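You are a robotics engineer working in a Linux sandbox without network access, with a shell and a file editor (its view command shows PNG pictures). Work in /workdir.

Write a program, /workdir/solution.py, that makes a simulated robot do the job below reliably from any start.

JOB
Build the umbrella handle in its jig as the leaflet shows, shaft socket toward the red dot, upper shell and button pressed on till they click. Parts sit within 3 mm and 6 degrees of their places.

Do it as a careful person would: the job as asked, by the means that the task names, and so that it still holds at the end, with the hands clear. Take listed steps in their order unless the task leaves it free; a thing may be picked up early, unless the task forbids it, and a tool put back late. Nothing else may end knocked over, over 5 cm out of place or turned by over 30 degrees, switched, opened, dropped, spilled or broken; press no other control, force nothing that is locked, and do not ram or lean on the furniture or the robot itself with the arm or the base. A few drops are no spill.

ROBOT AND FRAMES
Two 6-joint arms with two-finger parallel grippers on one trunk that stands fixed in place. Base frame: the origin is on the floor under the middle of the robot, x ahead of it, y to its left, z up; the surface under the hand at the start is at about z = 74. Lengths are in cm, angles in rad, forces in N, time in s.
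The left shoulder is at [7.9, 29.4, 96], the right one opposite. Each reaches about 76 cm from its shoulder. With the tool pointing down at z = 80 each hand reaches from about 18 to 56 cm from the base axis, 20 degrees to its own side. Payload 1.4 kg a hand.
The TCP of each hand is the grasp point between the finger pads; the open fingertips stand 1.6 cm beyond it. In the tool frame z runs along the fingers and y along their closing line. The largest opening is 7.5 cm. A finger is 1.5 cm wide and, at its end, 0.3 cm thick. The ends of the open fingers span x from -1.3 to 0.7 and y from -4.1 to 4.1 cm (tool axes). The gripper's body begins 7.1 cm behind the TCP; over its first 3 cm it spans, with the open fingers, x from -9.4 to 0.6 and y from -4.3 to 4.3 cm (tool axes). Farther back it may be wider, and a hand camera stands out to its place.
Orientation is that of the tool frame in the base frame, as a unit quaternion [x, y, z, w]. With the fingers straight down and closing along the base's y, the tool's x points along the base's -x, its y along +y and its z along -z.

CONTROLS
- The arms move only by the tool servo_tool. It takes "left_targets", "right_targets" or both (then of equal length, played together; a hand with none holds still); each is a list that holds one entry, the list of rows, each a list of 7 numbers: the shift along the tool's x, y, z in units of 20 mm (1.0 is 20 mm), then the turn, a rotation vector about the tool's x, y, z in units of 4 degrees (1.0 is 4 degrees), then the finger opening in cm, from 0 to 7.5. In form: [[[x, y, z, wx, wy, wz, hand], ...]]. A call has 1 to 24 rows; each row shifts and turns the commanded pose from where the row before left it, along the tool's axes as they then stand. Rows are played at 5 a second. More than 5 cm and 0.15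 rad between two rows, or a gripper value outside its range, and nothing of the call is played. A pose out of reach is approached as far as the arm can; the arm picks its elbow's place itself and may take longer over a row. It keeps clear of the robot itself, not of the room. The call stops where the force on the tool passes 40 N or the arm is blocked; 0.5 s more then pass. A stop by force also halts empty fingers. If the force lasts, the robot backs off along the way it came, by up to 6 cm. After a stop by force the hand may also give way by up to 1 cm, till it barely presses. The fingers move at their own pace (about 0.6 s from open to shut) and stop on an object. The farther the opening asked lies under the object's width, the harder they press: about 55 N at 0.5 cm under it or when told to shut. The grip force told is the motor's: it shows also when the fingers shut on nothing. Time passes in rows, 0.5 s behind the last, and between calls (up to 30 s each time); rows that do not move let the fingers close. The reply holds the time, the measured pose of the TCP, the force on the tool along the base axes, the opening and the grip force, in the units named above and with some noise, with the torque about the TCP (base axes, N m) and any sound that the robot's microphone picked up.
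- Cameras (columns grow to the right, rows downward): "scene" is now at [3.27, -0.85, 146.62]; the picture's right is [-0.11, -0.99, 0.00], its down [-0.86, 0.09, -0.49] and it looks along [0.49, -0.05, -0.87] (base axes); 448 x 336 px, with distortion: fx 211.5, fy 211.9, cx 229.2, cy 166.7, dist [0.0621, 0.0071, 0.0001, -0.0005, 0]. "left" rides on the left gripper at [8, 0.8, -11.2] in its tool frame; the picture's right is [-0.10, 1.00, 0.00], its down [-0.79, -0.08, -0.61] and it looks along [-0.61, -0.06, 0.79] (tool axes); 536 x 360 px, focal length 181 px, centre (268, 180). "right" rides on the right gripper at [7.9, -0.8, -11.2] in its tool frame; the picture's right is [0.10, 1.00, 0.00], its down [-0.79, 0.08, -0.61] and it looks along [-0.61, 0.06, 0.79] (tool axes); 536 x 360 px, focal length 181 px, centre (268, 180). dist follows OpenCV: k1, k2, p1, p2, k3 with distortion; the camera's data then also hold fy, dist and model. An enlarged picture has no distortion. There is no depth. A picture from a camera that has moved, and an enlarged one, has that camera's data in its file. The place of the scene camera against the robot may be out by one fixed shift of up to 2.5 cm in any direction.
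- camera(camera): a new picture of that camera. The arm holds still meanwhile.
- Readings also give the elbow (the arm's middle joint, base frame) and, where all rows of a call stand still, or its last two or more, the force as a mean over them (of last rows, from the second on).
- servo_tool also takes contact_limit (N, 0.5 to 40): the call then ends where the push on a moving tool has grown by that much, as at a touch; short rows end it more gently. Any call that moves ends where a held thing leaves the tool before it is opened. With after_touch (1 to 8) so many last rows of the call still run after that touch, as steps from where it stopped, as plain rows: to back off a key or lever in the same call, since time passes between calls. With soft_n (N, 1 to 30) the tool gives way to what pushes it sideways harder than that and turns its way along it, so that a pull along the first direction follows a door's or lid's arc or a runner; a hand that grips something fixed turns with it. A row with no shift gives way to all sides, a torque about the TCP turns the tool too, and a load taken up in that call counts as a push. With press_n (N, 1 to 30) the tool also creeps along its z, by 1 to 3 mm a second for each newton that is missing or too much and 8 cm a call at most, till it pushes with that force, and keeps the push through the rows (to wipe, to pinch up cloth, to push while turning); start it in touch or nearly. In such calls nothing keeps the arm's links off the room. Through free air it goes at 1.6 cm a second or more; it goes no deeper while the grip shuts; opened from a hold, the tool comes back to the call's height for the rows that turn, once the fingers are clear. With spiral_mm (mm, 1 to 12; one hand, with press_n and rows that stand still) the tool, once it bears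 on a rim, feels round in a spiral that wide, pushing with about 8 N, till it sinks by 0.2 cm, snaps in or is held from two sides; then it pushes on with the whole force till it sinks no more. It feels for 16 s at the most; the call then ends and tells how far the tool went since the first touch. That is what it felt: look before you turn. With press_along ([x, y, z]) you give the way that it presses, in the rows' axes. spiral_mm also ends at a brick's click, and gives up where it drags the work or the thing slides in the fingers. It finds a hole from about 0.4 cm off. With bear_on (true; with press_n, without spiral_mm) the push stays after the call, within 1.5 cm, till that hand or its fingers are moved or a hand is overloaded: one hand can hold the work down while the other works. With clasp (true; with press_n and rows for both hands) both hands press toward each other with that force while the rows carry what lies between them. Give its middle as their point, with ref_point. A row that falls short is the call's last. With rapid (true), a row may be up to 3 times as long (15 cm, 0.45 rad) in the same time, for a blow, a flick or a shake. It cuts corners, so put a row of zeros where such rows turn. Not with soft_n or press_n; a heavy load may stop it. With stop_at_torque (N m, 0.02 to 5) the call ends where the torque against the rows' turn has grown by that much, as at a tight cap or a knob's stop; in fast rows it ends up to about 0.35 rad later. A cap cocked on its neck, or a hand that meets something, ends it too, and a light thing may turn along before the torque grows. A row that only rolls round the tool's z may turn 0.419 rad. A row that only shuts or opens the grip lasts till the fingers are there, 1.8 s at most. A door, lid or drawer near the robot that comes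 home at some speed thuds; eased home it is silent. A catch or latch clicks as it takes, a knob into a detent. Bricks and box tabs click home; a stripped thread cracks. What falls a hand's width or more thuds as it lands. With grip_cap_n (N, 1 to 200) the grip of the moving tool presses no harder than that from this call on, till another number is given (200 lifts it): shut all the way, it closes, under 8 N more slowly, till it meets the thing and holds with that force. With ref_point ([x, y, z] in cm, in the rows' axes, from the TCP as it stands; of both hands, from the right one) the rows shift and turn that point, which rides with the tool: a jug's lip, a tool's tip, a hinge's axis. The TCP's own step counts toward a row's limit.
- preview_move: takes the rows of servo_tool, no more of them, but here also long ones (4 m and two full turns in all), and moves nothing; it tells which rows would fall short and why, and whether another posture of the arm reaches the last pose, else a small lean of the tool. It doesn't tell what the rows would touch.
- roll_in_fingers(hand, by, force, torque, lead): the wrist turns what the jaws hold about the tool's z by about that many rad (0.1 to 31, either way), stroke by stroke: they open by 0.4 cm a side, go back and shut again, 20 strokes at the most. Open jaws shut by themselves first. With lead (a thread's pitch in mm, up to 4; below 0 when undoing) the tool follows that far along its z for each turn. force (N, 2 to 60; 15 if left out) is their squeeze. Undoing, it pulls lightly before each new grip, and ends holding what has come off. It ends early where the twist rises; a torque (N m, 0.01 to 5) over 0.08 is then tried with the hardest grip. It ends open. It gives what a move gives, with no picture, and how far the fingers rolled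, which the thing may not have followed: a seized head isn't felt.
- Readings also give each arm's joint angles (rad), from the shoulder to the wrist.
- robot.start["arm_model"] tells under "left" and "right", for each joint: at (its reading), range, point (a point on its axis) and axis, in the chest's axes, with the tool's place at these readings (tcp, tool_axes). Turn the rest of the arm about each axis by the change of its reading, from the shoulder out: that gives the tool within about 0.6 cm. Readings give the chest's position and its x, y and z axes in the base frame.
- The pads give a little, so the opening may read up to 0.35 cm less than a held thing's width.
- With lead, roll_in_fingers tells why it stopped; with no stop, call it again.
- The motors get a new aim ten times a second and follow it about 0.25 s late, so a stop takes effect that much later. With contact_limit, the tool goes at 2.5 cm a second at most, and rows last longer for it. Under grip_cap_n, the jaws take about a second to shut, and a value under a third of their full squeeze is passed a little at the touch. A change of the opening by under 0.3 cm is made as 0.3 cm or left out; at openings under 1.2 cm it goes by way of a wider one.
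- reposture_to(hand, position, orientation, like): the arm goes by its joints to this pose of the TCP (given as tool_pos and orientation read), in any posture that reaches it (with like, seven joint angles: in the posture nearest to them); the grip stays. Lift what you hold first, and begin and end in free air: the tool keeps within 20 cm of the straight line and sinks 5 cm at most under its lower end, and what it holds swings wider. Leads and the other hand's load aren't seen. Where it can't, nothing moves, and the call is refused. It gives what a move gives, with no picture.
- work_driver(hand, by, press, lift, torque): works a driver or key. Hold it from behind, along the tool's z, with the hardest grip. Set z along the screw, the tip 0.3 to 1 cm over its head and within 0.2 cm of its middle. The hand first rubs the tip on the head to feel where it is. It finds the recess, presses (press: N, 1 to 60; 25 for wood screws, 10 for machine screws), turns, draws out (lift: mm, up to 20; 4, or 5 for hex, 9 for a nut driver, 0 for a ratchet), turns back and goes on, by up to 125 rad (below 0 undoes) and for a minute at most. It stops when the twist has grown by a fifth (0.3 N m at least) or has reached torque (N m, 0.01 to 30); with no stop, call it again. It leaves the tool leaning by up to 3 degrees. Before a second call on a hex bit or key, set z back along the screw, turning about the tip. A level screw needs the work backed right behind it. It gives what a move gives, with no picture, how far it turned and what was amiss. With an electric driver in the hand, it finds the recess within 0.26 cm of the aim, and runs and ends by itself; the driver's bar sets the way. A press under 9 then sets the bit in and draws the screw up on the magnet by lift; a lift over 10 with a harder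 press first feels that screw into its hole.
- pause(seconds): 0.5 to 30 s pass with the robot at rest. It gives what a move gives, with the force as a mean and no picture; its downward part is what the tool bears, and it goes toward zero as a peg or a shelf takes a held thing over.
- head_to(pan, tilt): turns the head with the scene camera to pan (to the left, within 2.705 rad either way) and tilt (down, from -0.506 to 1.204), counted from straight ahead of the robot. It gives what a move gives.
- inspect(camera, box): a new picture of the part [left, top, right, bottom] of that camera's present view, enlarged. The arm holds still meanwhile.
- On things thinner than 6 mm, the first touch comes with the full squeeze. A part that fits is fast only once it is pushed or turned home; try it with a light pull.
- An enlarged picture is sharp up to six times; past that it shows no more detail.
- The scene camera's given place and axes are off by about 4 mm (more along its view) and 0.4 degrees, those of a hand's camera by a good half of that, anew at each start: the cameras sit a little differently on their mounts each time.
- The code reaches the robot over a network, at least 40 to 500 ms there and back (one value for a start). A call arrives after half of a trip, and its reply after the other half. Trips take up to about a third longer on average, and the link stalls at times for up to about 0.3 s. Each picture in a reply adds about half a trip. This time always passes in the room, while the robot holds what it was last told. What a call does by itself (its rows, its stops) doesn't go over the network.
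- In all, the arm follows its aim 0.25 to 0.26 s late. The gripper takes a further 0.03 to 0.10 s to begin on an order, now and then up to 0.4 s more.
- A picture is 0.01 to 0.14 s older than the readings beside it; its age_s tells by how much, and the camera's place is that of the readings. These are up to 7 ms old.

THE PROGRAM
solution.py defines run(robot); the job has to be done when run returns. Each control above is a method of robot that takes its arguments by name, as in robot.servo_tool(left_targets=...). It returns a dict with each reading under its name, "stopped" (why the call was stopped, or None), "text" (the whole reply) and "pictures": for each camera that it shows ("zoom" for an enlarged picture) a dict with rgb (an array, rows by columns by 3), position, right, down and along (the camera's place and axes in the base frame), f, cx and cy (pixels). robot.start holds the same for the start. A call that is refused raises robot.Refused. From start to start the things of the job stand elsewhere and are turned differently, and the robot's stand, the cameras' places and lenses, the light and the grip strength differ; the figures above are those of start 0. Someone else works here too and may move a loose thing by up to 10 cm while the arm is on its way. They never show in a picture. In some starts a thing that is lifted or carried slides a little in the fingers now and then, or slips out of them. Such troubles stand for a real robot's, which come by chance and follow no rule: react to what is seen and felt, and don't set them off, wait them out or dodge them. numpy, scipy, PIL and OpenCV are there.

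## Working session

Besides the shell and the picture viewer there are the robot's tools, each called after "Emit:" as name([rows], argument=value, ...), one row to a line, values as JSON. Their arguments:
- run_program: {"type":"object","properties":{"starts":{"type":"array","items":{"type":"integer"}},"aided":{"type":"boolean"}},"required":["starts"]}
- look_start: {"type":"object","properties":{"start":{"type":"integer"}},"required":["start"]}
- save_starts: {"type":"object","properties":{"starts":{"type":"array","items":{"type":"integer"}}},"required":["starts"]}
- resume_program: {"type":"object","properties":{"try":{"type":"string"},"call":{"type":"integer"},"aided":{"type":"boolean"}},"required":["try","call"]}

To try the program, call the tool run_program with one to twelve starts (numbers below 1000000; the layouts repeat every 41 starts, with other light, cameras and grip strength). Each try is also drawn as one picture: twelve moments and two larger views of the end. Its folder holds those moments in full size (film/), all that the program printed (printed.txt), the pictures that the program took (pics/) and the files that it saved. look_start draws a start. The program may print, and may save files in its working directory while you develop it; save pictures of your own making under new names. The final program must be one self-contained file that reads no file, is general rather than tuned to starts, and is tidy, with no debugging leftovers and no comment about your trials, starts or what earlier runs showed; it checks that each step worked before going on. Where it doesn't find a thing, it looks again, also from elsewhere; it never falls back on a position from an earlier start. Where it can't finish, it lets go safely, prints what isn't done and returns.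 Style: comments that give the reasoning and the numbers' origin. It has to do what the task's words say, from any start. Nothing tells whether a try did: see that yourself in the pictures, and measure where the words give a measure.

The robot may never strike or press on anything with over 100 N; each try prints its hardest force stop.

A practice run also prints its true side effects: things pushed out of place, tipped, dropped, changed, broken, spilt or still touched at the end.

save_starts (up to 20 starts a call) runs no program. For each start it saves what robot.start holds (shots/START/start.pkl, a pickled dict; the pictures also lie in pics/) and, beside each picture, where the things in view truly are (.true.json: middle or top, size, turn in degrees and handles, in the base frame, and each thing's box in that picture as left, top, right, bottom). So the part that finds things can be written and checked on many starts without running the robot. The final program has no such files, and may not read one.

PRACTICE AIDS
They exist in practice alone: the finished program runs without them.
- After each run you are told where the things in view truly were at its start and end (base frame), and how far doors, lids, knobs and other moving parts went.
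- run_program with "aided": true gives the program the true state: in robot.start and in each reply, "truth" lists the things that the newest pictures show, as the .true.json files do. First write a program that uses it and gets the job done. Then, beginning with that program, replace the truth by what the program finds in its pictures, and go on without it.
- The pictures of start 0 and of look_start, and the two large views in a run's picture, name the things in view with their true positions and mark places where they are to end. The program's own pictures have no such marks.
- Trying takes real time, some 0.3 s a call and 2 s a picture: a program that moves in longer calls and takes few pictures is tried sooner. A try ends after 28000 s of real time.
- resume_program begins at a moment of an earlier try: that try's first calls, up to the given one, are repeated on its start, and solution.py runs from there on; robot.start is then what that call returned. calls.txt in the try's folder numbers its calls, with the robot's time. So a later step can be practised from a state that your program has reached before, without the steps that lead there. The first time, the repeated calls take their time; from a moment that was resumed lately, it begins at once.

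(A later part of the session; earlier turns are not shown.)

```bash
cd /workdir && cat src/70_room.py
```

```text
# ----------------------------------------------------------------------------
# The room: where things are, what the cameras say of them, and safe ways
# ----------------------------------------------------------------------------

class Thing(Frame):
    """A part somewhere in the room; it counts once it has been seen."""

    def __init__(self, belief, part):
        super().__init__(belief)
        self.part, self.seen = part, False


def finger_points():
    """Points on a finger's skin, close together near the tip: x, y from the pad, z."""
    points = []
    for z in (1.6, 1.3, 1, 0.6, 0.1, -0.5, -1.1, -2, -3, -4, -5, -6.2):
        back = np.interp(-z, (-1.6, 2, 6.2), (-0.45, -4, -9.4))
        thick = np.interp(-z, (-1.6, 1.1, 6.5), (0.3, 0.77, 3.0))
        points += itertools.product(np.linspace(0.6, back, 4 if z > 0 else 6), (0, thick), [z])
    return np.array(points)


FINGER_POINTS = finger_points()
# Balls (x, y, z, radius) round the gripper's rail and motor and the camera, with 0.5 cm to spare.
HAND_BALLS = np.array(
    [(x, y, -8.5, 2.3) for x in (-8, -4.4, -0.8) for y in (-3.3, 0, 3.3)]
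    + [(-4.4, 0, -12, 3.8), (-4.4, 0, -16.5, 4), (2, 0, -12.5, 1.5), (5, 0, -12.5, 1.5), (8.7, 0, -12.1, 3)])
# The parts boxes are the tallest loose things on the table.
CLUTTER_HEIGHT = 4.3
# The arms stand on a plinth; the robot's guard keeps the hands before or over this edge (x, z).
PLINTH = (17.4, 85.0)


class Room:
    def __init__(self, robot):
        self.robot, self.belief = robot, Belief()
        self.table = Frame(self.belief, None, shift(z=TABLE), (0, 0, 0.2, 0, 0, 0))
        self.arms = [Arm(robot, self.belief, side) for side in ('left', 'right')]
        # The head's given place may be out by 2.5 cm, its axes by 0.4 degrees.
        self.head = Frame(self.belief, None, camera_pose(robot.start['pictures']['scene']))
        self.scene = Camera(self.head, np.eye(4), np.repeat([1.5, 0.008], 3), 'scene', robot.start)
        self.things = {part: Thing(self.belief, part)
                       for part in (JIG, LEAFLET, *(step.part for step in STEPS))}
        self.overview = self.free = self.inland = self.clutter = None

    def other(self, arm):
        return self.arms[arm is self.arms[0]]

    @property
    def level(self):
        return self.table.pose[2, 3]

    def seat_of(self, step):
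        return self.things[step.base].pose @ step.seat

    # ---- Seeing

    def bodies(self, camera, skip=None):
        """All known shapes with their poses in a camera's axes."""
        found = [(thing.part, thing.pose) for thing in self.things.values()
                 if thing.seen and thing is not skip]
        found += [(shape, arm.pose @ where) for arm in self.arms for shape, where in arm.fingers()]
        back = inverse(camera.pose)
        return [(shape, back @ where) for shape, where in found]

    def in_front(self, camera, thing, margin=1.0):
        """The bodies that may hide some of thing from camera."""
        middle = apply(inverse(camera.pose) @ thing.pose, thing.part.middle)
        near = []
        for shape, where in self.bodies(camera, thing):
            centre = apply(where, shape.middle)
            nearest = np.clip(centre @ middle / (middle @ middle), 0, 1) * middle
            if np.linalg.norm(centre - nearest) < shape.radius + thing.part.radius + margin:
                near.append((shape, where))
        return near

    def snap(self, camera, points, margin):
        """An enlarged picture of these points and margin cm round them."""
        box = camera.box(points, margin)
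        if box is None:
            return None
        zoom = self.robot.inspect(camera=camera.name, box=box)['pictures']['zoom']
        rgb, centre = zoom['rgb'], (zoom['cx'], zoom['cy'])
        if camera is not self.scene:
            self.balance(camera, Picture(rgb, zoom['f'], centre))
        return Picture((rgb + DARK) / camera.table, zoom['f'], centre)

    def balance(self, camera, raw):
        """Takes the table's colour from where a picture should show nothing else."""
        if self.free is None:
            return
        pixels = np.mgrid[5:raw.size[0]:12, 5:raw.size[1]:12].reshape(2, -1).T
        rays, eye = raw.rays(pixels), camera.pose
        places = apply(eye, rays * (TABLE - eye[2, 3]) / np.minimum(rays @ eye[2, :3], -0.01)[:, None])
        bare = TableView.lookup(self.free, places) > 0.7
        for shape, where in self.bodies(camera):
            back = inverse(where)
            bare &= np.isinf(shape.first_hit(back[:3, 3], rays @ back[:3, :3].T))
        if bare.sum() > 60:
            camera.table = commonest_colour(raw.colours[pixels[bare, 1], pixels[bare, 0]])

    def observe(self, camera, picture, thing, least=0.6):
        """Looks for thing where it is expected, and believes the fit if it is a good one."""
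        if picture is None:
            return False
        expected, covariance = self.belief.expect(camera, thing)
        fit = search_near(picture, thing.part, expected, covariance, self.in_front(camera, thing))
        off = between(expected, fit.pose)
        # Colours fade in the hand's shade; the edges then have to make up for it.
        # 40 is far more than chance gives to six errors, each in its standard deviations.
        good = fit.support >= least + max(0, 0.2 - fit.colour) and off @ np.linalg.solve(covariance, off) < 40
        if good:
            self.belief.accept(camera, thing, fit)
        return good

    def look(self, camera, thing, least=0.6):
        """Takes a picture just large enough for thing, and observes it."""
        doubt = np.sqrt(np.linalg.eigvalsh(self.belief.expect(camera, thing)[1][:3, :3])[-1])
        picture = self.snap(camera, apply(thing.pose, thing.part.corners), 0.4 + 2.5 * doubt)
        return self.observe(camera, picture, thing, least)

    def calibrate(self, arm):
        """Finds how the camera sits on the hand from the fingers' outline at three openings."""
        views = []
        for opening in (1.5, 4.5, arm.OPEN):
            arm.grip(opening)
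            tips = [(0, side * opening / 2, z) for side in (1, -1) for z in (1.6, -1.5)]
            picture = self.snap(arm.camera, apply(arm.pose, tips), 1.2)
            views += [(picture, shape, where, ()) for shape, where in arm.fingers()]
        expected, covariance = self.belief.expect(arm.camera, arm)
        fit = Fit(views, expected, expected, covariance, (30, 22, 15, 10, 6, 4, 3, 2))
        if fit.support > 0.7:
            self.belief.accept(arm.camera, arm, fit)
            arm.calibrated = True

    def lay_down(self, thing, where, doubt):
        """Believes that thing lies on the table about there, within doubt cm."""
        local = inverse(self.table.pose) @ where
        thing.seen = True
        thing.restart(self.table, local, np.zeros(6))
        self.let_slide(thing, doubt, doubt / thing.part.radius)

    def let_slide(self, thing, doubt, twist):
        """Allows that thing has moved on its level by about doubt cm and twist rad."""
        back = adjoint(pose(thing.pose[:3, :3].T))
        spread = back @ np.diag([doubt, doubt, 0.01, 0.003, 0.003, min(twist, 0.2)])
        self.belief.covariance[thing.slot, thing.slot] += spread @ spread.T

    def find(self, camera, picture, part, fallen=False):
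        """Searches all the table in a picture for part, where no other thing is known to be."""
        thing = self.things[part]
        view = TableView(picture, camera.pose, self.level)
        rests = [shift(z=JIG_PLATE if part is JIG else 0)] + TUMBLED[part] * fallen
        allowed = np.ones(view.bare.shape) if self.inland is None else 1.0 * (self.inland > -2)
        for other in self.things.values():
            if other.seen and other is not thing:
                allowed *= view.distance_to(other.part, other.pose) > 0.3
        others = [body for body in self.bodies(camera, thing) if body[0] in FINGERS.values()]
        score, where, rest = view.search(part, rests, allowed, others * (camera is not self.scene))
        if score < 0.75:
            return False
        # Its distance is better told by the table that it lies on than by its size.
        middle, eye = apply(where, part.middle), view.camera[:3, 3]
        height = view.level + apply(rest, part.middle)[2]
        middle = eye + (middle - eye) * (height - eye[2]) / (middle[2] - eye[2])
        level = turn(z=yaw_of(where @ inverse(rest))) @ rest
        self.lay_down(thing, shift(*(middle - level[:3, :3] @ part.middle)) @ pose(level[:3, :3]), 3.0)
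        if part is JIG:
            thing.loosen((0, 0, 0.1, 0, 0, 0))
        expected, covariance = self.belief.expect(camera, thing)
        self.belief.accept(camera, thing, fit_part(picture, part, inverse(view.camera) @ where,
                                                   expected, covariance))
        return True

    def find_on_jig(self, camera, picture, part):
        """Searches for a part that has fallen onto the jig or the shell, where it may lean any way."""
        thing, jig = self.things[part], self.things[JIG]
        allowed = TableView.distance_to(JIG, jig.pose) < 1
        rests, others = [np.eye(4)] + TUMBLED[part], self.bodies(camera, thing)
        score, where, _ = max((TableView(picture, camera.pose, jig.pose[2, 3] + height)
                               .search(part, rests, allowed, others, False) for height in (0, 0.9, 1.8)),
                              key=lambda found: found[0])
        if score < 0.55:
            return False
        thing.restart(jig, inverse(jig.pose) @ where, np.repeat([0.4, 0.1], 3))
        thing.seen = self.observe(camera, picture, thing, 0.7)
        return thing.seen

    def find_red_dot(self):
        """Makes sure that the jig's +x is the end with the red dot; its outline is much the same both ways."""
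        jig, ways = self.things[JIG], (np.eye(4), turn(z=np.pi))
        spots = [apply(inverse(self.scene.pose) @ jig.pose @ way, [RED_DOT]) for way in ways]
        reds = [sample(self.overview.likeness(RED), self.overview.project(spot))[0] for spot in spots]
        jig.turn_over(ways[np.argmax(reds)])
        return max(reds) > 0.3

    def take_overview(self):
        """The table round where the head looks, stitched from twelve enlargements."""
        corners = itertools.product((-105, -35, 35), (-92, -44, 4, 52))
        boxes = [np.tile(self.scene.centre + corner, 2) + (0, 0, 80, 60) for corner in corners]
        tiles = [self.robot.inspect(camera='scene', box=[int(v) for v in box])['pictures']['zoom']
                 for box in boxes]
        self.head.local = camera_pose(tiles[0])
        rgb, f, centre = stitch(tiles)
        u, v = centre.astype(int)
        self.scene.table = commonest_colour(rgb[v - 120:v + 200:4, u - 200:u + 250:4])
        self.overview = Picture((rgb + DARK) / self.scene.table, f, centre)

    def find_leaflet(self):
        """The leaflet stands behind the jig, 7 to 13 cm from its middle."""
        leaflet, jig = self.things[LEAFLET], self.things[JIG].pose
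        self.lay_down(leaflet, jig @ turn(z=np.pi * (jig[0, 1] < 0)) @ shift(4, 10, -JIG_PLATE), 0)
        leaflet.loosen((4, 3, 0.7, 0.02, 0.01, 0.04))
        if not self.observe(self.scene, self.overview, leaflet):
            leaflet.local = leaflet.local @ shift(y=-3)

    def chart(self):
        """Maps, in cm, how far each place is from what is not bare table, from its edge and from clutter."""
        view = TableView(self.overview, self.scene.pose, self.level)
        _, labels = cv2.connectedComponents(
            cv2.morphologyEx(np.uint8(view.bare > 0.7), cv2.MORPH_OPEN, np.ones((5, 5), np.uint8)))
        jig = view.distance_to(JIG, self.things[JIG].pose) < 4
        table = labels == np.bincount(labels[jig & (labels > 0)], minlength=2).argmax()
        # The parts, with their shadows, will not stay where they are.
        parts = [view.distance_to(step.part, self.things[step.part].pose) < 2
                 for step in STEPS if self.things[step.part].seen]
        self.free = cv2.distanceTransform(np.uint8(np.any([table, *parts], 0)), cv2.DIST_L2, 5) * view.CELL
        top = cv2.fillConvexPoly(np.uint8(table), cv2.convexHull(cv2.findNonZero(np.uint8(table))), 1)
        self.inland = (cv2.distanceTransform(top, cv2.DIST_L2, 5)
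                       - cv2.distanceTransform(1 - top, cv2.DIST_L2, 5)) * view.CELL
        # A box is coloured at its foot and its top; that takes off its slant in the picture.
        solid = [cv2.morphologyEx(np.uint8(view.lay_out(self.overview.colourful(), height) > 0.5),
                                  cv2.MORPH_CLOSE, np.ones((25, 25), np.uint8)) for height in (0.3, 3.8)]
        # Parts are too small or too low to leave 3 cm square of it.
        clutter = cv2.morphologyEx(solid[0] & solid[1] & ~table, cv2.MORPH_OPEN, np.ones((15, 15), np.uint8))
        for part in (LOWER, UPPER, LEAFLET):
            clutter &= view.distance_to(part, self.things[part].pose) > 2
        self.clutter = cv2.distanceTransform(1 - clutter, cv2.DIST_L2, 5) * view.CELL

    # ---- Keeping clear

    def balls(self, arm, joints, openings, held=None):
        """Balls round an arm in each posture: centres and radii. held: (part, pose in hand)."""
        tools, points, _ = arm.chain.forward(joints + arm.offsets())
        wide = np.broadcast_to(openings, len(joints))[:, None, None] * (0, 0.5, 0)
        local = [(FINGER_POINTS + wide) * (1, side, 1) for side in (1, -1)]
        local.append(np.broadcast_to(HAND_BALLS[:, :3], (len(joints), len(HAND_BALLS), 3)))
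        radii = [np.zeros(2 * len(FINGER_POINTS)), HAND_BALLS[:, 3]]
        if held:
            skin = apply(held[1], held[0].point[::max(1, len(held[0].point) // 60)])
            local.append(np.broadcast_to(skin, (len(joints), *skin.shape)))
            radii.append(np.zeros(len(skin)))
        centres = [np.concatenate(local, 1) @ tools[:, :3, :3].transpose(0, 2, 1) + tools[:, None, :3, 3]]
        for start, end, count in ((1, 2, 6), (2, 3, 7), (3, 4, 2)):
            parts = np.linspace(0, 1, count)[:, None]
            centres.append(points[:, None, start] * (1 - parts) + points[:, None, end] * parts)
            radii.append(np.full(len(parts), 4.5))
        return np.concatenate(centres, 1), np.concatenate(radii)

    def clearance(self, arm, joints, openings, held=None, skip=(), mind_other=True):
        """For each posture, the least gap between the arm and anything, up to 3 cm."""
        centres, radii = self.balls(arm, joints, openings, held)
        points = centres.reshape(-1, 3)
        heights = points[:, 2] - self.level
        # Fingertips are meant to come close to the table.
        gaps = heights + 0.4
        if self.clutter is not None:
            gaps = np.minimum(gaps, np.maximum(TableView.lookup(self.clutter, points), heights - CLUTTER_HEIGHT))
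        reach = np.tile(radii, len(joints)) + 3
        for thing in self.things.values():
            if thing.seen and thing not in skip and thing is not arm.held:
                local = apply(inverse(thing.pose), points)
                near = np.maximum(thing.part.low - local, local - thing.part.high).max(1) < reach
                if near.any():
                    gaps[near] = np.minimum(gaps[near], thing.part.depth(local[near]))
        gaps = gaps.reshape(len(joints), -1) - radii
        # The guard goes by the readings.
        read = self.balls(arm, joints - arm.offsets(), openings, held)[0]
        beyond = read[..., ::2] - PLINTH
        gaps = np.minimum(gaps, np.linalg.norm(np.maximum(beyond, 0), axis=2) - radii)
        if mind_other:
            other = self.other(arm)
            theirs, their_radii = self.balls(other, other.joints[None], other.gap)
            mine, some = (np.flatnonzero((r > 0) | (np.arange(len(r)) % 12 == 0)) for r in (radii, their_radii))
            apart = np.linalg.norm(centres[:, mine, None] - theirs[0, some], axis=3) - their_radii[some]
            # The robot's own guard wants some room between the arms, too.
            gaps[:, mine] = np.minimum(gaps[:, mine], apart.min(2) - radii[mine] - 3)
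        return np.minimum(gaps.min(1), 3)

    def route(self, arm, end, level, inward):
        """Postures on a way up to a level of the TCP, across and down to the end posture.

        The way across lies inward cm nearer to the shoulder than its ends.
        """
        ends = np.array([arm.joints, end])
        tops = arm.chain.forward(ends)[0]
        tops[:, 2, 3] = np.maximum(tops[:, 2, 3], level)
        tops[:, :2, 3] += inward * unit(arm.chain.foot - tops[:, :2, 3])
        top_joints = arm.chain.solve(tops, ends)[0]
        corners = [ends[0], *top_joints, ends[1]]
        # 16 cm a second with an empty hand, half of that with a part.
        pace = 1.6 if arm.held else 3.2
        legs = []
        for start, stop in zip(corners, corners[1:]):
            length = np.linalg.norm((stop - start) * (50, 45, 30, 20, 20, 14))
            if length < 0.05:
                continue
            count = int(1.5 * length / pace) + 2
            parts = (np.arange(count) + 1) / count
            parts = (parts ** 2 * (3 - 2 * parts))[:, None]
            joints = start * (1 - parts) + stop * parts
            tools = arm.chain.forward(joints)[0]
            heights = arm.chain.forward(np.array([start, stop]))[0][:, 2, 3]
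            tools[:, 2, 3] = heights[0] + parts[:, 0] * (heights[1] - heights[0])
            legs.append(arm.chain.solve(tools, joints)[0])
        return np.vstack([arm.joints, *legs])

    def clearest_way(self, arm, end):
        """The tool's poses on the lowest clear way, or else the clearest, and the room it lacks."""
        held = arm.held and (arm.held.part, arm.held.local)
        best = None, np.inf
        for height, inward in itertools.product((0, 3.5, 5, 7, 10, 14, 19, 25, 31), (0, 4)):
            joints = self.route(arm, end, TABLE + height, inward)
            gaps = self.clearance(arm, joints, arm.gap, held)
            # The hand strays by about 1 cm while it moves; the ends are as near as they are.
            tools = arm.chain.forward(joints)[0]
            from_ends = [np.linalg.norm(tools[:, :3, 3] - tools[i, :3, 3], axis=1) for i in (0, -1)]
            wanted = np.minimum(gaps[0] + 0.2 * from_ends[0], gaps[-1] + 0.2 * from_ends[1]) - 0.3
            lack = np.max(np.minimum(wanted, 1.3 if held else 2.0) - gaps)
            if lack < best[1]:
                best = tools, lack
            if lack <= 0:
                break
        return best

    def travel(self, arm, goal, end=None):
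        """Takes the hand to goal by the lowest clear way; a part that slips then falls least."""
        if end is None:
            end, reached = (each[0] for each in arm.solve(goal[None]))
            if not reached:
                raise Trouble(f'the {arm.side} arm does not reach there')
        tools, lack = self.clearest_way(arm, end)
        if lack > 0 and not self.is_parked(self.other(arm)):
            self.park(self.other(arm))
            tools, lack = self.clearest_way(arm, end)
        if lack > 0.8:
            raise Trouble(f'no clear way for the {arm.side} arm')
        last = arm.as_read(goal, end)
        arm.play([*tools[1:-1], last, last, last, last])

    @staticmethod
    def parking(arm):
        """A pose and posture drawn in beside the shoulder, out of the head's view of the table."""
        bearing = 1.2 * np.sign(arm.chain.foot[1])
        goal = shift(*arm.chain.foot, TABLE + 27) @ turn(z=bearing) @ shift(23) @ turn(y=np.pi)
        return goal, arm.solve(goal[None])[0][0]

    def is_parked(self, arm):
        return np.abs(arm.joints - self.parking(arm)[1]).max() < 0.1

    def park(self, arm):
        if not self.is_parked(arm):
            goal, joints = self.parking(arm)
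            tools = self.clearest_way(arm, joints)[0]
            arm.play([*tools[1:], tools[-1], tools[-1]])

    def viewpoints(self, arm, target, distance, elevations):
        """Reachable, clear hand poses whose camera looks at target past the fingers.

        Returns their poses, postures, costs and lines of sight.
        """
        goals, sights = [], []
        for bearing, elevation, roll in itertools.product(
                np.radians(np.arange(0, 360, 15)), np.radians(elevations), np.radians([0, 45, -45, 90, -90])):
            axes = turn(z=bearing) @ turn(y=np.pi / 2 + elevation) @ turn(z=roll)
            # The line of sight lies 10 degrees off the tool's z, which keeps the fingers out of it.
            goals.append(shift(*target) @ axes @ shift(z=-distance) @ turn(y=0.17) @ shift(*-arm.camera.local[:3, 3]))
            sights.append(axes[:3, 2])
        goals, sights = np.array(goals), np.array(sights)
        joints, reached = arm.solve(goals)
        goals, sights, joints = goals[reached], sights[reached], joints[reached]
        gaps = self.clearance(arm, joints, arm.OPEN) if len(joints) else np.zeros(0)
        costs = arm.chain.strain(joints) + 0.2 * joints[:, arm.chain.ROLL] ** 2 + 3 - gaps
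        clear = gaps > 1.5
        return goals[clear], joints[clear], costs[clear], sights[clear]

    def go_and_see(self, arms, target, distance, elevations, used):
        """Takes one of these arms' cameras to a view of target unlike those used, which it adds to.

        Returns the arm, or None if none can.
        """
        options = []
        for arm in arms:
            for goal, joints, cost, sight in zip(*self.viewpoints(arm, target, distance, elevations)):
                cost += sum(2 * np.exp(-np.linalg.norm(joints - old)) + 2 * np.exp(-3 * np.linalg.norm(sight - way))
                            for old, way in used)
                options.append((cost + self.is_parked(arm), arm, goal, joints, sight))
        if not options:
            return None
        _, arm, goal, joints, sight = min(options, key=lambda option: option[0])
        used.append((joints, sight))
        self.park(self.other(arm))
        self.travel(arm, goal, joints)
        if arm.opening < arm.OPEN:
            arm.grip(arm.OPEN)
        return arm
```

```bash
cd /workdir && cat src/75_plans.py src/35_steps.py src/50_belief.py
```

```text
# ----------------------------------------------------------------------------
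# Plans: which arm takes a part and how, and whether it needs a stop on the way
# ----------------------------------------------------------------------------

# How much wider than a part the fingers open to take it, and at least to let it go.
PICK_SPARE, RELEASE_SPARE = 1.4, 0.5
# The gripper's body meets the table when it leans beyond -25 degrees, its camera beyond 48.
PITCHES = np.radians(np.arange(-20, 46, 5))
# In the planner's costs, 1 is a mild drawback and 10 is barely possible.
STOP_COST, NO_WAY = 5, 50.0


class Hold:
    """An arm's hand on a part: its pose, the pinch's middle and the way out, in the part's frame."""

    def __init__(self, cost, arm, hand, centre, width, back, grip=None):
        self.cost, self.arm, self.hand = cost, arm, hand
        self.centre, self.width, self.back, self.grip = centre, width, back, grip


def repeats_of(part):
    """The turns about z that leave a part looking the same."""
    count = part.turns or 24
    return np.array([turn(z=2 * np.pi * i / count) for i in range(count)])


def sight_cost(step, hold):
    """How badly the hand's camera would see the part go in: hidden shell, or a flat view."""
    hand, camera = step.seat @ hold.hand, hold.arm.camera.local[:3, 3]
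    points = apply(inverse(hand), LOWER.point[::20])
    hits = [shape.first_hit(camera - Y * side * hold.width / 2, points - camera)
            for side, shape in FINGERS.items()]
    # Distance is what a camera tells worst; from above, that error does no harm.
    flat = np.linalg.norm(unit(hand[:3, :3] @ camera)[:2])
    return 4 * np.mean(np.min(hits, 0) < 1) + 4 * flat ** 2


def finger_skin(hands, openings):
    """Points on both fingers for each of these hand poses."""
    wide = np.broadcast_to(openings, len(hands))[:, None, None] * Y / 2
    points = np.concatenate([(FINGER_POINTS + wide) * (1, side, 1) for side in (1, -1)], 1)
    return points @ hands[:, :3, :3].transpose(0, 2, 1) + hands[:, None, :3, 3]


def headroom(hands, openings):
    """The z of the lowest point of the fingers and the hand's body for each hand pose."""
    balls = hands[:, 2, :3] @ HAND_BALLS[:, :3].T + hands[:, 2, 3:] - HAND_BALLS[:, 3] + 0.3
    return np.minimum(finger_skin(hands, openings)[..., 2].min(1), balls.min(1))


def least_lean(part, hand, width):
    """The part's pose on a table, as upright as this hand on it allows, and its lean in rad.

    Let go at up to 25 degrees, even the block still falls on its foot: it tips at 35.
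    """
    for lean in np.radians([0, 8, 16, 25, 40, 60, 90, 180]):
        turns = np.array([turn(*lean * np.array([x, y, 0])) for x, y in circle(0, 0, 1, 16)])
        turns[:, 2, 3] = -(turns[:, 2, :3] @ part.corners.T).min(1)
        room = headroom(turns @ hand, width + RELEASE_SPARE)
        if room.max() > 0.1:
            break
    return turns[room.argmax()], lean + 2 * (lean > 0.5)


class Planner:
    def __init__(self, room):
        self.room, self.chance = room, np.random.default_rng(0)

    def rate(self, arm, hands, openings, skip):
        """The cost of each hand pose; infinite if it cannot be had."""
        joints, reached = arm.solve(hands)
        costs = np.full(len(hands), np.inf)
        if reached.any():
            reached[reached] = arm.solve(raised(hands[reached], 3.0), joints[reached])[1]
        if reached.any():
            openings = np.broadcast_to(openings, len(hands))[reached]
            gaps = self.room.clearance(arm, joints[reached], openings, skip=skip, mind_other=False)
            costs[reached] = np.where(gaps > 0.03, arm.chain.strain(joints[reached])
                                      + 8 * np.maximum(0, 0.6 - gaps), np.inf)
        return costs

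    def holds(self, step, where, placing):
        """For each arm, grip, side and pitch, the best hold on the part at where."""
        repeats, found = repeats_of(step.part), []
        flips = (0, np.pi) if step.part.turns == 1 else (0,)
        for arm, grip in itertools.product(self.room.arms, step.grips):
            kinds = list(itertools.product(flips, PITCHES))
            hands = np.array([repeats @ grip.hand(*kind) for kind in kinds])
            costs = self.rate(arm, raised(where @ hands.reshape(-1, 4, 4), grip.lift * placing),
                              grip.width + (RELEASE_SPARE if placing else PICK_SPARE),
                              [self.room.things[step.part]]).reshape(len(kinds), -1)
            for (_, pitch), row, choices in zip(kinds, costs, hands):
                # Leaning by 15 degrees sets the pads squarest on a part.
                found.append(Hold(row.min() + 2 * (pitch - 0.26) ** 2, arm, choices[row.argmin()],
                                  (grip.x, 0, step.part.middle[2]), grip.width, Z, grip))
        return found

    def loose_holds(self, arm, thing, count=20000):
        """Holds that will do to fetch a far, leaning or tumbled part, found by random trial."""
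        part, chance = thing.part, self.chance
        picks = chance.integers(len(PINCHES[part]), size=count)
        centres, lines, widths = (np.array(column)[picks] for column in zip(*PINCHES[part]))
        closing = unit(lines + chance.normal(size=(count, 3)) * chance.choice([0.02, 0.25], (count, 1)))
        askew = np.arccos(np.sum(closing * lines, 1).clip(0, 1))
        closing *= chance.choice([1, -1], (count, 1))
        level = unit(np.cross(closing, -thing.pose[2, :3]))
        pitch = chance.uniform(-0.45, 1.05, (count, 1))
        along = np.cos(pitch) * np.cross(level, closing) - np.sin(pitch) * level
        across = np.cross(closing, along)
        # The spot of the pad that meets the pinch, and how far that is from the pad's rim.
        pad_x, pad_z = chance.uniform(-0.4, 0.5, count), 1.5 - 0.7 * chance.random(count) ** 1.5
        margin = np.min([0.6 - pad_x, 1.6 - pad_z, 0.7 * (pad_x - pad_z + 2.06)], 0)
        hands = np.tile(np.eye(4), (count, 1, 1))
        hands[:, :3] = np.stack([across, closing, along,
                                 centres - pad_x[:, None] * across - pad_z[:, None] * along], 2)
        costs = 1 + 12 * askew + 12 * np.maximum(0, 0.5 - margin)
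        good = np.flatnonzero(askew < 0.5)
        good = good[headroom(thing.pose @ hands[good], widths[good] + PICK_SPARE) > self.room.level + 0.12]
        good = good[arm.solve(thing.pose @ hands[good])[1]][:3000] if len(good) else good
        # The open fingers must pass the part, and the pinch be the first that they close on.
        for back, spare in ((0, 0.1 + 2 * askew), *((back, PICK_SPARE) for back in (0, 0.7, 1.5, 3))):
            skin = finger_skin(hands[good] @ shift(z=-back), (widths + spare)[good])
            good = good[part.depth(skin.reshape(-1, 3)).reshape(skin.shape[:2]).min(1) > 0.03]
        if not len(good):
            return []
        costs[good] += self.rate(arm, thing.pose @ hands[good], widths[good] + PICK_SPARE, [thing])
        # A tumbled part needs a hand that lets it be set upright.
        good = good[np.argsort(costs[good] + 6 * np.maximum(0, along[good, 2] + 0.6))[:200]]
        return [Hold(costs[i] + 6 * least_lean(part, hands[i], widths[i])[1], arm, hands[i],
                     centres[i], widths[i], -along[i]) for i in good]

    def elbow_room(self, thing):
        """Maps how far each place is from the other things, the clutter and the table's edge."""
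        room = self.room
        charts = [room.inland, room.clutter] + [TableView.distance_to(other.part, other.pose)
                                                for other in room.things.values() if other.seen and other is not thing]
        return np.min(charts, 0)

    def best_stop(self, step, hold, hand, onward):
        """Where to set the part down from this hand on it, for one of the onward holds to take it up.

        Returns the cost and the part's pose there, before its lean.
        """
        room, part, thing = self.room, step.part, self.room.things[step.part]
        stance = least_lean(part, hand, hold.width)[0]
        space = np.minimum(room.free + 0.5, self.elbow_room(thing))
        places = TableView.GRID[::13, ::13][space[::13, ::13] > 2]
        turns = np.array([turn(z=yaw) for yaw in np.radians(np.arange(0, 360, 20))])
        rims = part.point[::8] @ turns[:, :2, :3].transpose(0, 2, 1) + places[:, None, None]
        margins = TableView.lookup(space, rims.reshape(-1, 2)).reshape(rims.shape[:3]).min(2)
        # 1.5 cm round the part are needed, 3 are welcome.
        crowded = np.where(margins > 1.5, np.maximum(0, 3 - margins), np.inf)
        for each in (thing, room.things[JIG]):
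            crowded += 0.02 * np.linalg.norm(places - each.pose[:2, 3], axis=1)[:, None]
        chosen = np.argsort(crowded.min(1))[:70]
        spots = np.vstack([shift(*places[i], room.level) @ turns for i in chosen])
        costs = crowded[chosen].ravel() + self.rate(hold.arm, spots @ stance @ hand, hold.width + PICK_SPARE, [thing])
        later = np.full(len(spots), NO_WAY)
        for each in onward:
            later = np.minimum(later, each.cost + self.rate(each.arm, spots @ each.hand,
                                                            each.width + PICK_SPARE, [thing]))
        # It can be taken up by any of its like sides.
        later = later.reshape(len(spots) // 18, part.turns or 18, -1)
        costs += np.broadcast_to(later.min(1, keepdims=True), later.shape).ravel()
        return costs.min(), spots[costs.argmin()]

    def drag(self, thing):
        """How to draw a far part nearer under the shut fingertips: arm, hand on its top, and the way."""
        corners = apply(thing.pose, thing.part.corners)
        face = corners[corners[:, 2] > corners[:, 2].max() - 0.1]
        top = face.mean(0)
        arm = min(self.room.arms, key=lambda arm: np.linalg.norm(top[:2] - arm.chain.foot))
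        outward = turn(z=np.arctan2(*(top[:2] - arm.chain.foot)[::-1]))
        # Pressed near its far edge, a narrow part is least apt to tip.
        top += outward[:3, 0] * min(0.6 * ((face - top) @ outward[:3, 0]).max(), 0.5)
        hands = np.array([outward @ turn(z=yaw) @ turn(y=np.pi - lean) @ turn(z=roll) for yaw, lean, roll in np.radians(
            list(itertools.product((-15, 0, 15), range(20, 66, 3), range(-90, 91, 15))))])
        tips = finger_skin(hands, 0)
        hands[:, :3, 3] = top - tips[np.arange(len(tips)), tips[..., 2].argmin(1)]
        costs = self.rate(arm, hands, 0, [thing])
        ways = [apply(outward @ turn(z=aside), (-length, 0, 0))
                for length in (7, 4) for aside in np.radians([0, 20, -20, 40, -40, 60, -60])]
        space = self.elbow_room(thing)
        for way in ways if np.isfinite(costs.min()) else ():
            track = np.linspace(0, 1, 8)[:, None] * way
            gaps = TableView.lookup(space, (corners + track[:, None]).reshape(-1, 3)).reshape(8, -1).min(1)
            hand = hands[costs.argmin()]
            if (gaps.min() >= min(gaps[0], 0.6)
                    and np.isfinite(self.rate(arm, np.array([shift(*at) @ hand for at in track]), 0, [thing])).all()):
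                return arm, hand, way
        return None

    def seating_holds(self, step):
        holds = self.holds(step, self.room.seat_of(step), True)
        for hold in holds:
            hold.cost += sight_cost(step, hold)
        return holds

    @staticmethod
    def best_few(holds):
        """The cheapest hold for each arm, width and side of the part; three at the most."""
        kinds = {}
        for hold in sorted(holds, key=lambda hold: hold.cost):
            if np.isfinite(hold.cost):
                kinds.setdefault((hold.arm, hold.width, hold.hand[0, 0] + hold.hand[1, 0] > 0), hold)
        return list(kinds.values())[:3]

    def plan(self, step):
        """The hold to take the part with, and the holds to go on with if it needs a stop; or None."""
        thing = self.room.things[step.part]
        picks, places = self.holds(step, thing.pose, False), self.seating_holds(step)
        pick, place = min(zip(picks, places), key=lambda pair: pair[0].cost + pair[1].cost)
        best, onward = (pick.cost + place.cost, pick, None), self.best_few(places)
        if min(hold.cost for hold in picks) > 5:
            picks += [hold for arm in self.room.arms for hold in self.loose_holds(arm, thing)]
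        for hold in self.best_few(picks) if onward else ():
            if hold.cost + STOP_COST + onward[0].cost < best[0]:
                cost = hold.cost + STOP_COST + self.best_stop(step, hold, hold.hand, onward)[0]
                best = min(best, (cost, hold, onward), key=lambda option: option[0])
        return best[1:] if best[0] < NO_WAY else (None, None)
class Grip:
    """A way to take a part: the jaws close round (x, 0), across it or end to end.

    tips is the fingertips' height over the part's foot. lift is how far over
    its seat the part is let go, so that the fingers stay clear of the shell.
    """

    def __init__(self, x, width, tips, lift, end_to_end=False):
        self.x, self.width, self.tips, self.lift = x, width, tips, lift
        self.yaw = np.pi / 2 * end_to_end

    def hand(self, yaw, pitch):
        """The hand's pose in the part's frame; pitch leans the hand toward its camera."""
        lean = turn(y=-pitch) @ np.diag([-1, 1, -1, 1.0])
        pad = apply(lean, PAD)
        lowest = pad[:, 2].min()
        middle = pad[pad[:, 2] < lowest + 0.5, 0].mean()
        return shift(self.x) @ turn(z=self.yaw + yaw) @ shift(-middle, 0, self.tips - lowest) @ lean


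# Points on the end of a pad in tool axes: 1.05 cm wide at the tip, the back at 45 degrees.
PAD = np.array([(x, 0, z) for z in np.arange(1.6, 0, -0.05) for x in np.arange(0.6, z - 2.06, -0.05)])


class Step:
    """One step of the leaflet: part goes onto base at seat.

    entry is the height over the seat at which it first may touch something;
    with one_rim, there is no other height at which it can get stuck. A part
    that clicks is first pressed on while held, with up to that many newtons.
    """

    def __init__(self, part, base, seat, entry, grips, one_rim=False, clicks=0):
        self.part, self.base, self.seat = part, base, shift(*seat)
        self.entry, self.grips, self.one_rim, self.clicks = entry, grips, one_rim, clicks


STEPS = [
    Step(LOWER, JIG, (0, 0, 0), 0.75, [Grip(0, 3.8, 0.4, 0)]),
    Step(SOCKET, LOWER, (3.75, 0, 0.38), 0.75, [Grip(0, 3.4, 1.0, 0.05, True), Grip(0.26, 2, 1.05, 0.25)]),
    Step(EYE, LOWER, (-5.03, 0, 0.38), 1.0, [Grip(-0.8, 1.8, 0.3, 0)]),
    Step(BLOCK, LOWER, (-2.46, 0, 0.38), 0.75, [Grip(0, 1.8, 0.9, 0.3), Grip(0, 1.2, 0.9, 0.3, True)]),
    Step(SPRING, LOWER, (-0.3, 0, 0.38), 2.0, [Grip(0, 1.05, 0.25, 1.25)], one_rim=True),
    Step(CATCH, LOWER, (0.2, 0, 1.28), 1.1, [Grip(-0.5, 1.4, 0.35, 0.25)], one_rim=True),
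    Step(UPPER, LOWER, (0, 0, 1.33), 0.7, [Grip(0, 3.8, 0.4, 0)], clicks=24),
    Step(BUTTON, UPPER, (-0.3, 0, 1.58), 0.42, [Grip(0, 1.8, 0.6, 0.1)], clicks=14)]


def diameters(centre, width, frame=np.eye(4), count=8):
    """The pinches across something round, whose axis is the frame's z."""
    return [(centre, frame[:3, :3] @ (np.cos(a), np.sin(a), 0), width) for a in np.arange(count) * np.pi / count]


# Where else a part can be pinched to fetch or right it: middle, closing line and width.
X, Y, Z = np.eye(3)
PINCHES = {
    LOWER: [((x, 0, 0.85), Y, 3.8) for x in (-3, -1.5, 0, 1.5, 3)] + diameters((-0.3, 0, 2.15), 0.6),
    SOCKET: [((x, 0, 1), line, 2) for x in (-1.5, 0.26) for line in (Y, Z)] + [((0, 0, 1), X, 3.4)]
            + diameters((1.2, 0, 1), 1.4, ALONG_X, 6),
    EYE: [((1.17, 0, 0.7), Y, 1.8), ((0, 0, 0.7), X, 3.15)] + diameters((-0.68, 0, 0.7), 1.8),
    BLOCK: [((0, 0, z), line, width) for z in (0.85, 1.2) for line, width in ((X, 1.2), (Y, 1.8))],
    SPRING: diameters((0, 0, 0.6), 1.05, count=16),
    CATCH: [((-0.5, 0, 0.7), Y, 1.4), ((0, 0, 0.7), X, 2.6)],
    UPPER: [((x, 0, 0.8), Y, 3.8) for x in (-3, -1.5, 0, 1.5, 3)] + diameters((-0.3, 0, 1.95), 2.42),
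    BUTTON: diameters((0, 0, 0.75), 1.8, count=16)}


def resting(part, x=0.0, y=0.0):
    """The part rolled about x or y by so many quarter turns, lying with its middle over the origin."""
    rolled = turn(x * np.pi / 2, y * np.pi / 2)
    return shift(*-apply(rolled, part.middle)[:2], -apply(rolled, part.corners)[:, 2].min()) @ rolled


# How else than upright a part may come to rest after a fall, as far as it looks different then.
TUMBLED = {part: [resting(part, *turns) for turns in ways] for part, ways in {
    LOWER: [(1, 0)], SOCKET: [(0, -1)], EYE: [(1, 0)], BLOCK: [(0, 1), (1, 0)], SPRING: [(1, 0)],
    CATCH: [(1, 0)], UPPER: [(1, 0), (2, 0)], BUTTON: [(1, 0)], JIG: []}.items()}
# These are the same upside down.
REVERSIBLE = (SOCKET, EYE, BLOCK, SPRING, CATCH)
# ----------------------------------------------------------------------------
# Belief: one Kalman filter over the arms' errors, the cameras and all things
# ----------------------------------------------------------------------------

class Belief:
    """Holds the joint covariance of its members' errors."""

    def __init__(self):
        self.members, self.covariance = [], np.zeros((0, 0))

    def enrol(self, member, spread):
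        old = len(self.covariance)
        self.members.append(member)
        self.covariance = np.pad(self.covariance, (0, len(spread)))
        self.loosen(slice(old, old + len(spread)), spread)
        return slice(old, old + len(spread))

    def loosen(self, slot, spread, keep=1.0):
        """Keeps a share of the errors in a slot, and adds new ones."""
        self.covariance[slot] *= keep
        self.covariance[:, slot] *= keep
        self.covariance[slot, slot] += np.diag(np.square(spread))

    def relate(self, base, frame):
        """The pose of frame in base, and how it changes with all errors."""
        (base_pose, base_slope), (frame_pose, frame_slope) = base.locate(), frame.locate()
        where = inverse(base_pose) @ frame_pose
        return where, frame_slope - adjoint(inverse(where)) @ base_slope

    def expect(self, base, frame):
        """The pose of frame in base, with its covariance."""
        where, slope = self.relate(base, frame)
        return where, slope @ self.covariance @ slope.T + 1e-7 * np.eye(6)

    def accept(self, base, frame, fit):
        """Takes over a fit that began from expect(base, frame)."""
        prior = self.expect(base, frame)[1]
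        gain = self.covariance @ self.relate(base, frame)[1].T @ np.linalg.inv(prior)
        self.covariance -= gain @ (prior - fit.covariance) @ gain.T
        self.covariance = (self.covariance + self.covariance.T) / 2
        # Repeated, because a first correction may be too large to be linear.
        for _ in range(3):
            step = gain @ between(self.relate(base, frame)[0], fit.pose)
            for member in self.members:
                member.correct(step[member.slot])


class Frame:
    """Something that keeps an uncertain pose in a parent frame (None: the robot's base)."""

    def __init__(self, belief, parent=None, local=np.eye(4), spread=np.zeros(6)):
        self.belief, self.parent, self.local = belief, parent, local
        self.slot = belief.enrol(self, spread)

    def locate(self):
        where, slope = np.eye(4), np.zeros((6, len(self.belief.covariance)))
        if self.parent:
            where, slope = self.parent.locate()
        slope = adjoint(inverse(self.local)) @ slope
        slope[:, self.slot] += np.eye(6)
        return where @ self.local, slope

    @property
    def pose(self):
        return self.parent.pose @ self.local if self.parent else self.local

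    def correct(self, step):
        self.local = self.local @ nudge(step)

    def loosen(self, spread):
        self.belief.loosen(self.slot, spread)

    def restart(self, parent, local, spread):
        """Forgets what was known of it."""
        self.parent, self.local = parent, local
        self.belief.loosen(self.slot, spread, keep=0.0)

    def turn_over(self, change):
        """Takes other axes on the same body."""
        self.local = self.local @ change
        carry = np.eye(len(self.belief.covariance))
        carry[self.slot, self.slot] = adjoint(inverse(change))
        self.belief.covariance = carry @ self.belief.covariance @ carry.T

    def hand_over(self, parent):
        """Moves with a new parent from now on, from where it is."""
        self.local, slope = self.belief.relate(parent, self)
        change = np.eye(slope.shape[1])
        change[self.slot] = slope
        self.parent, self.belief.covariance = parent, change @ self.belief.covariance @ change.T
```

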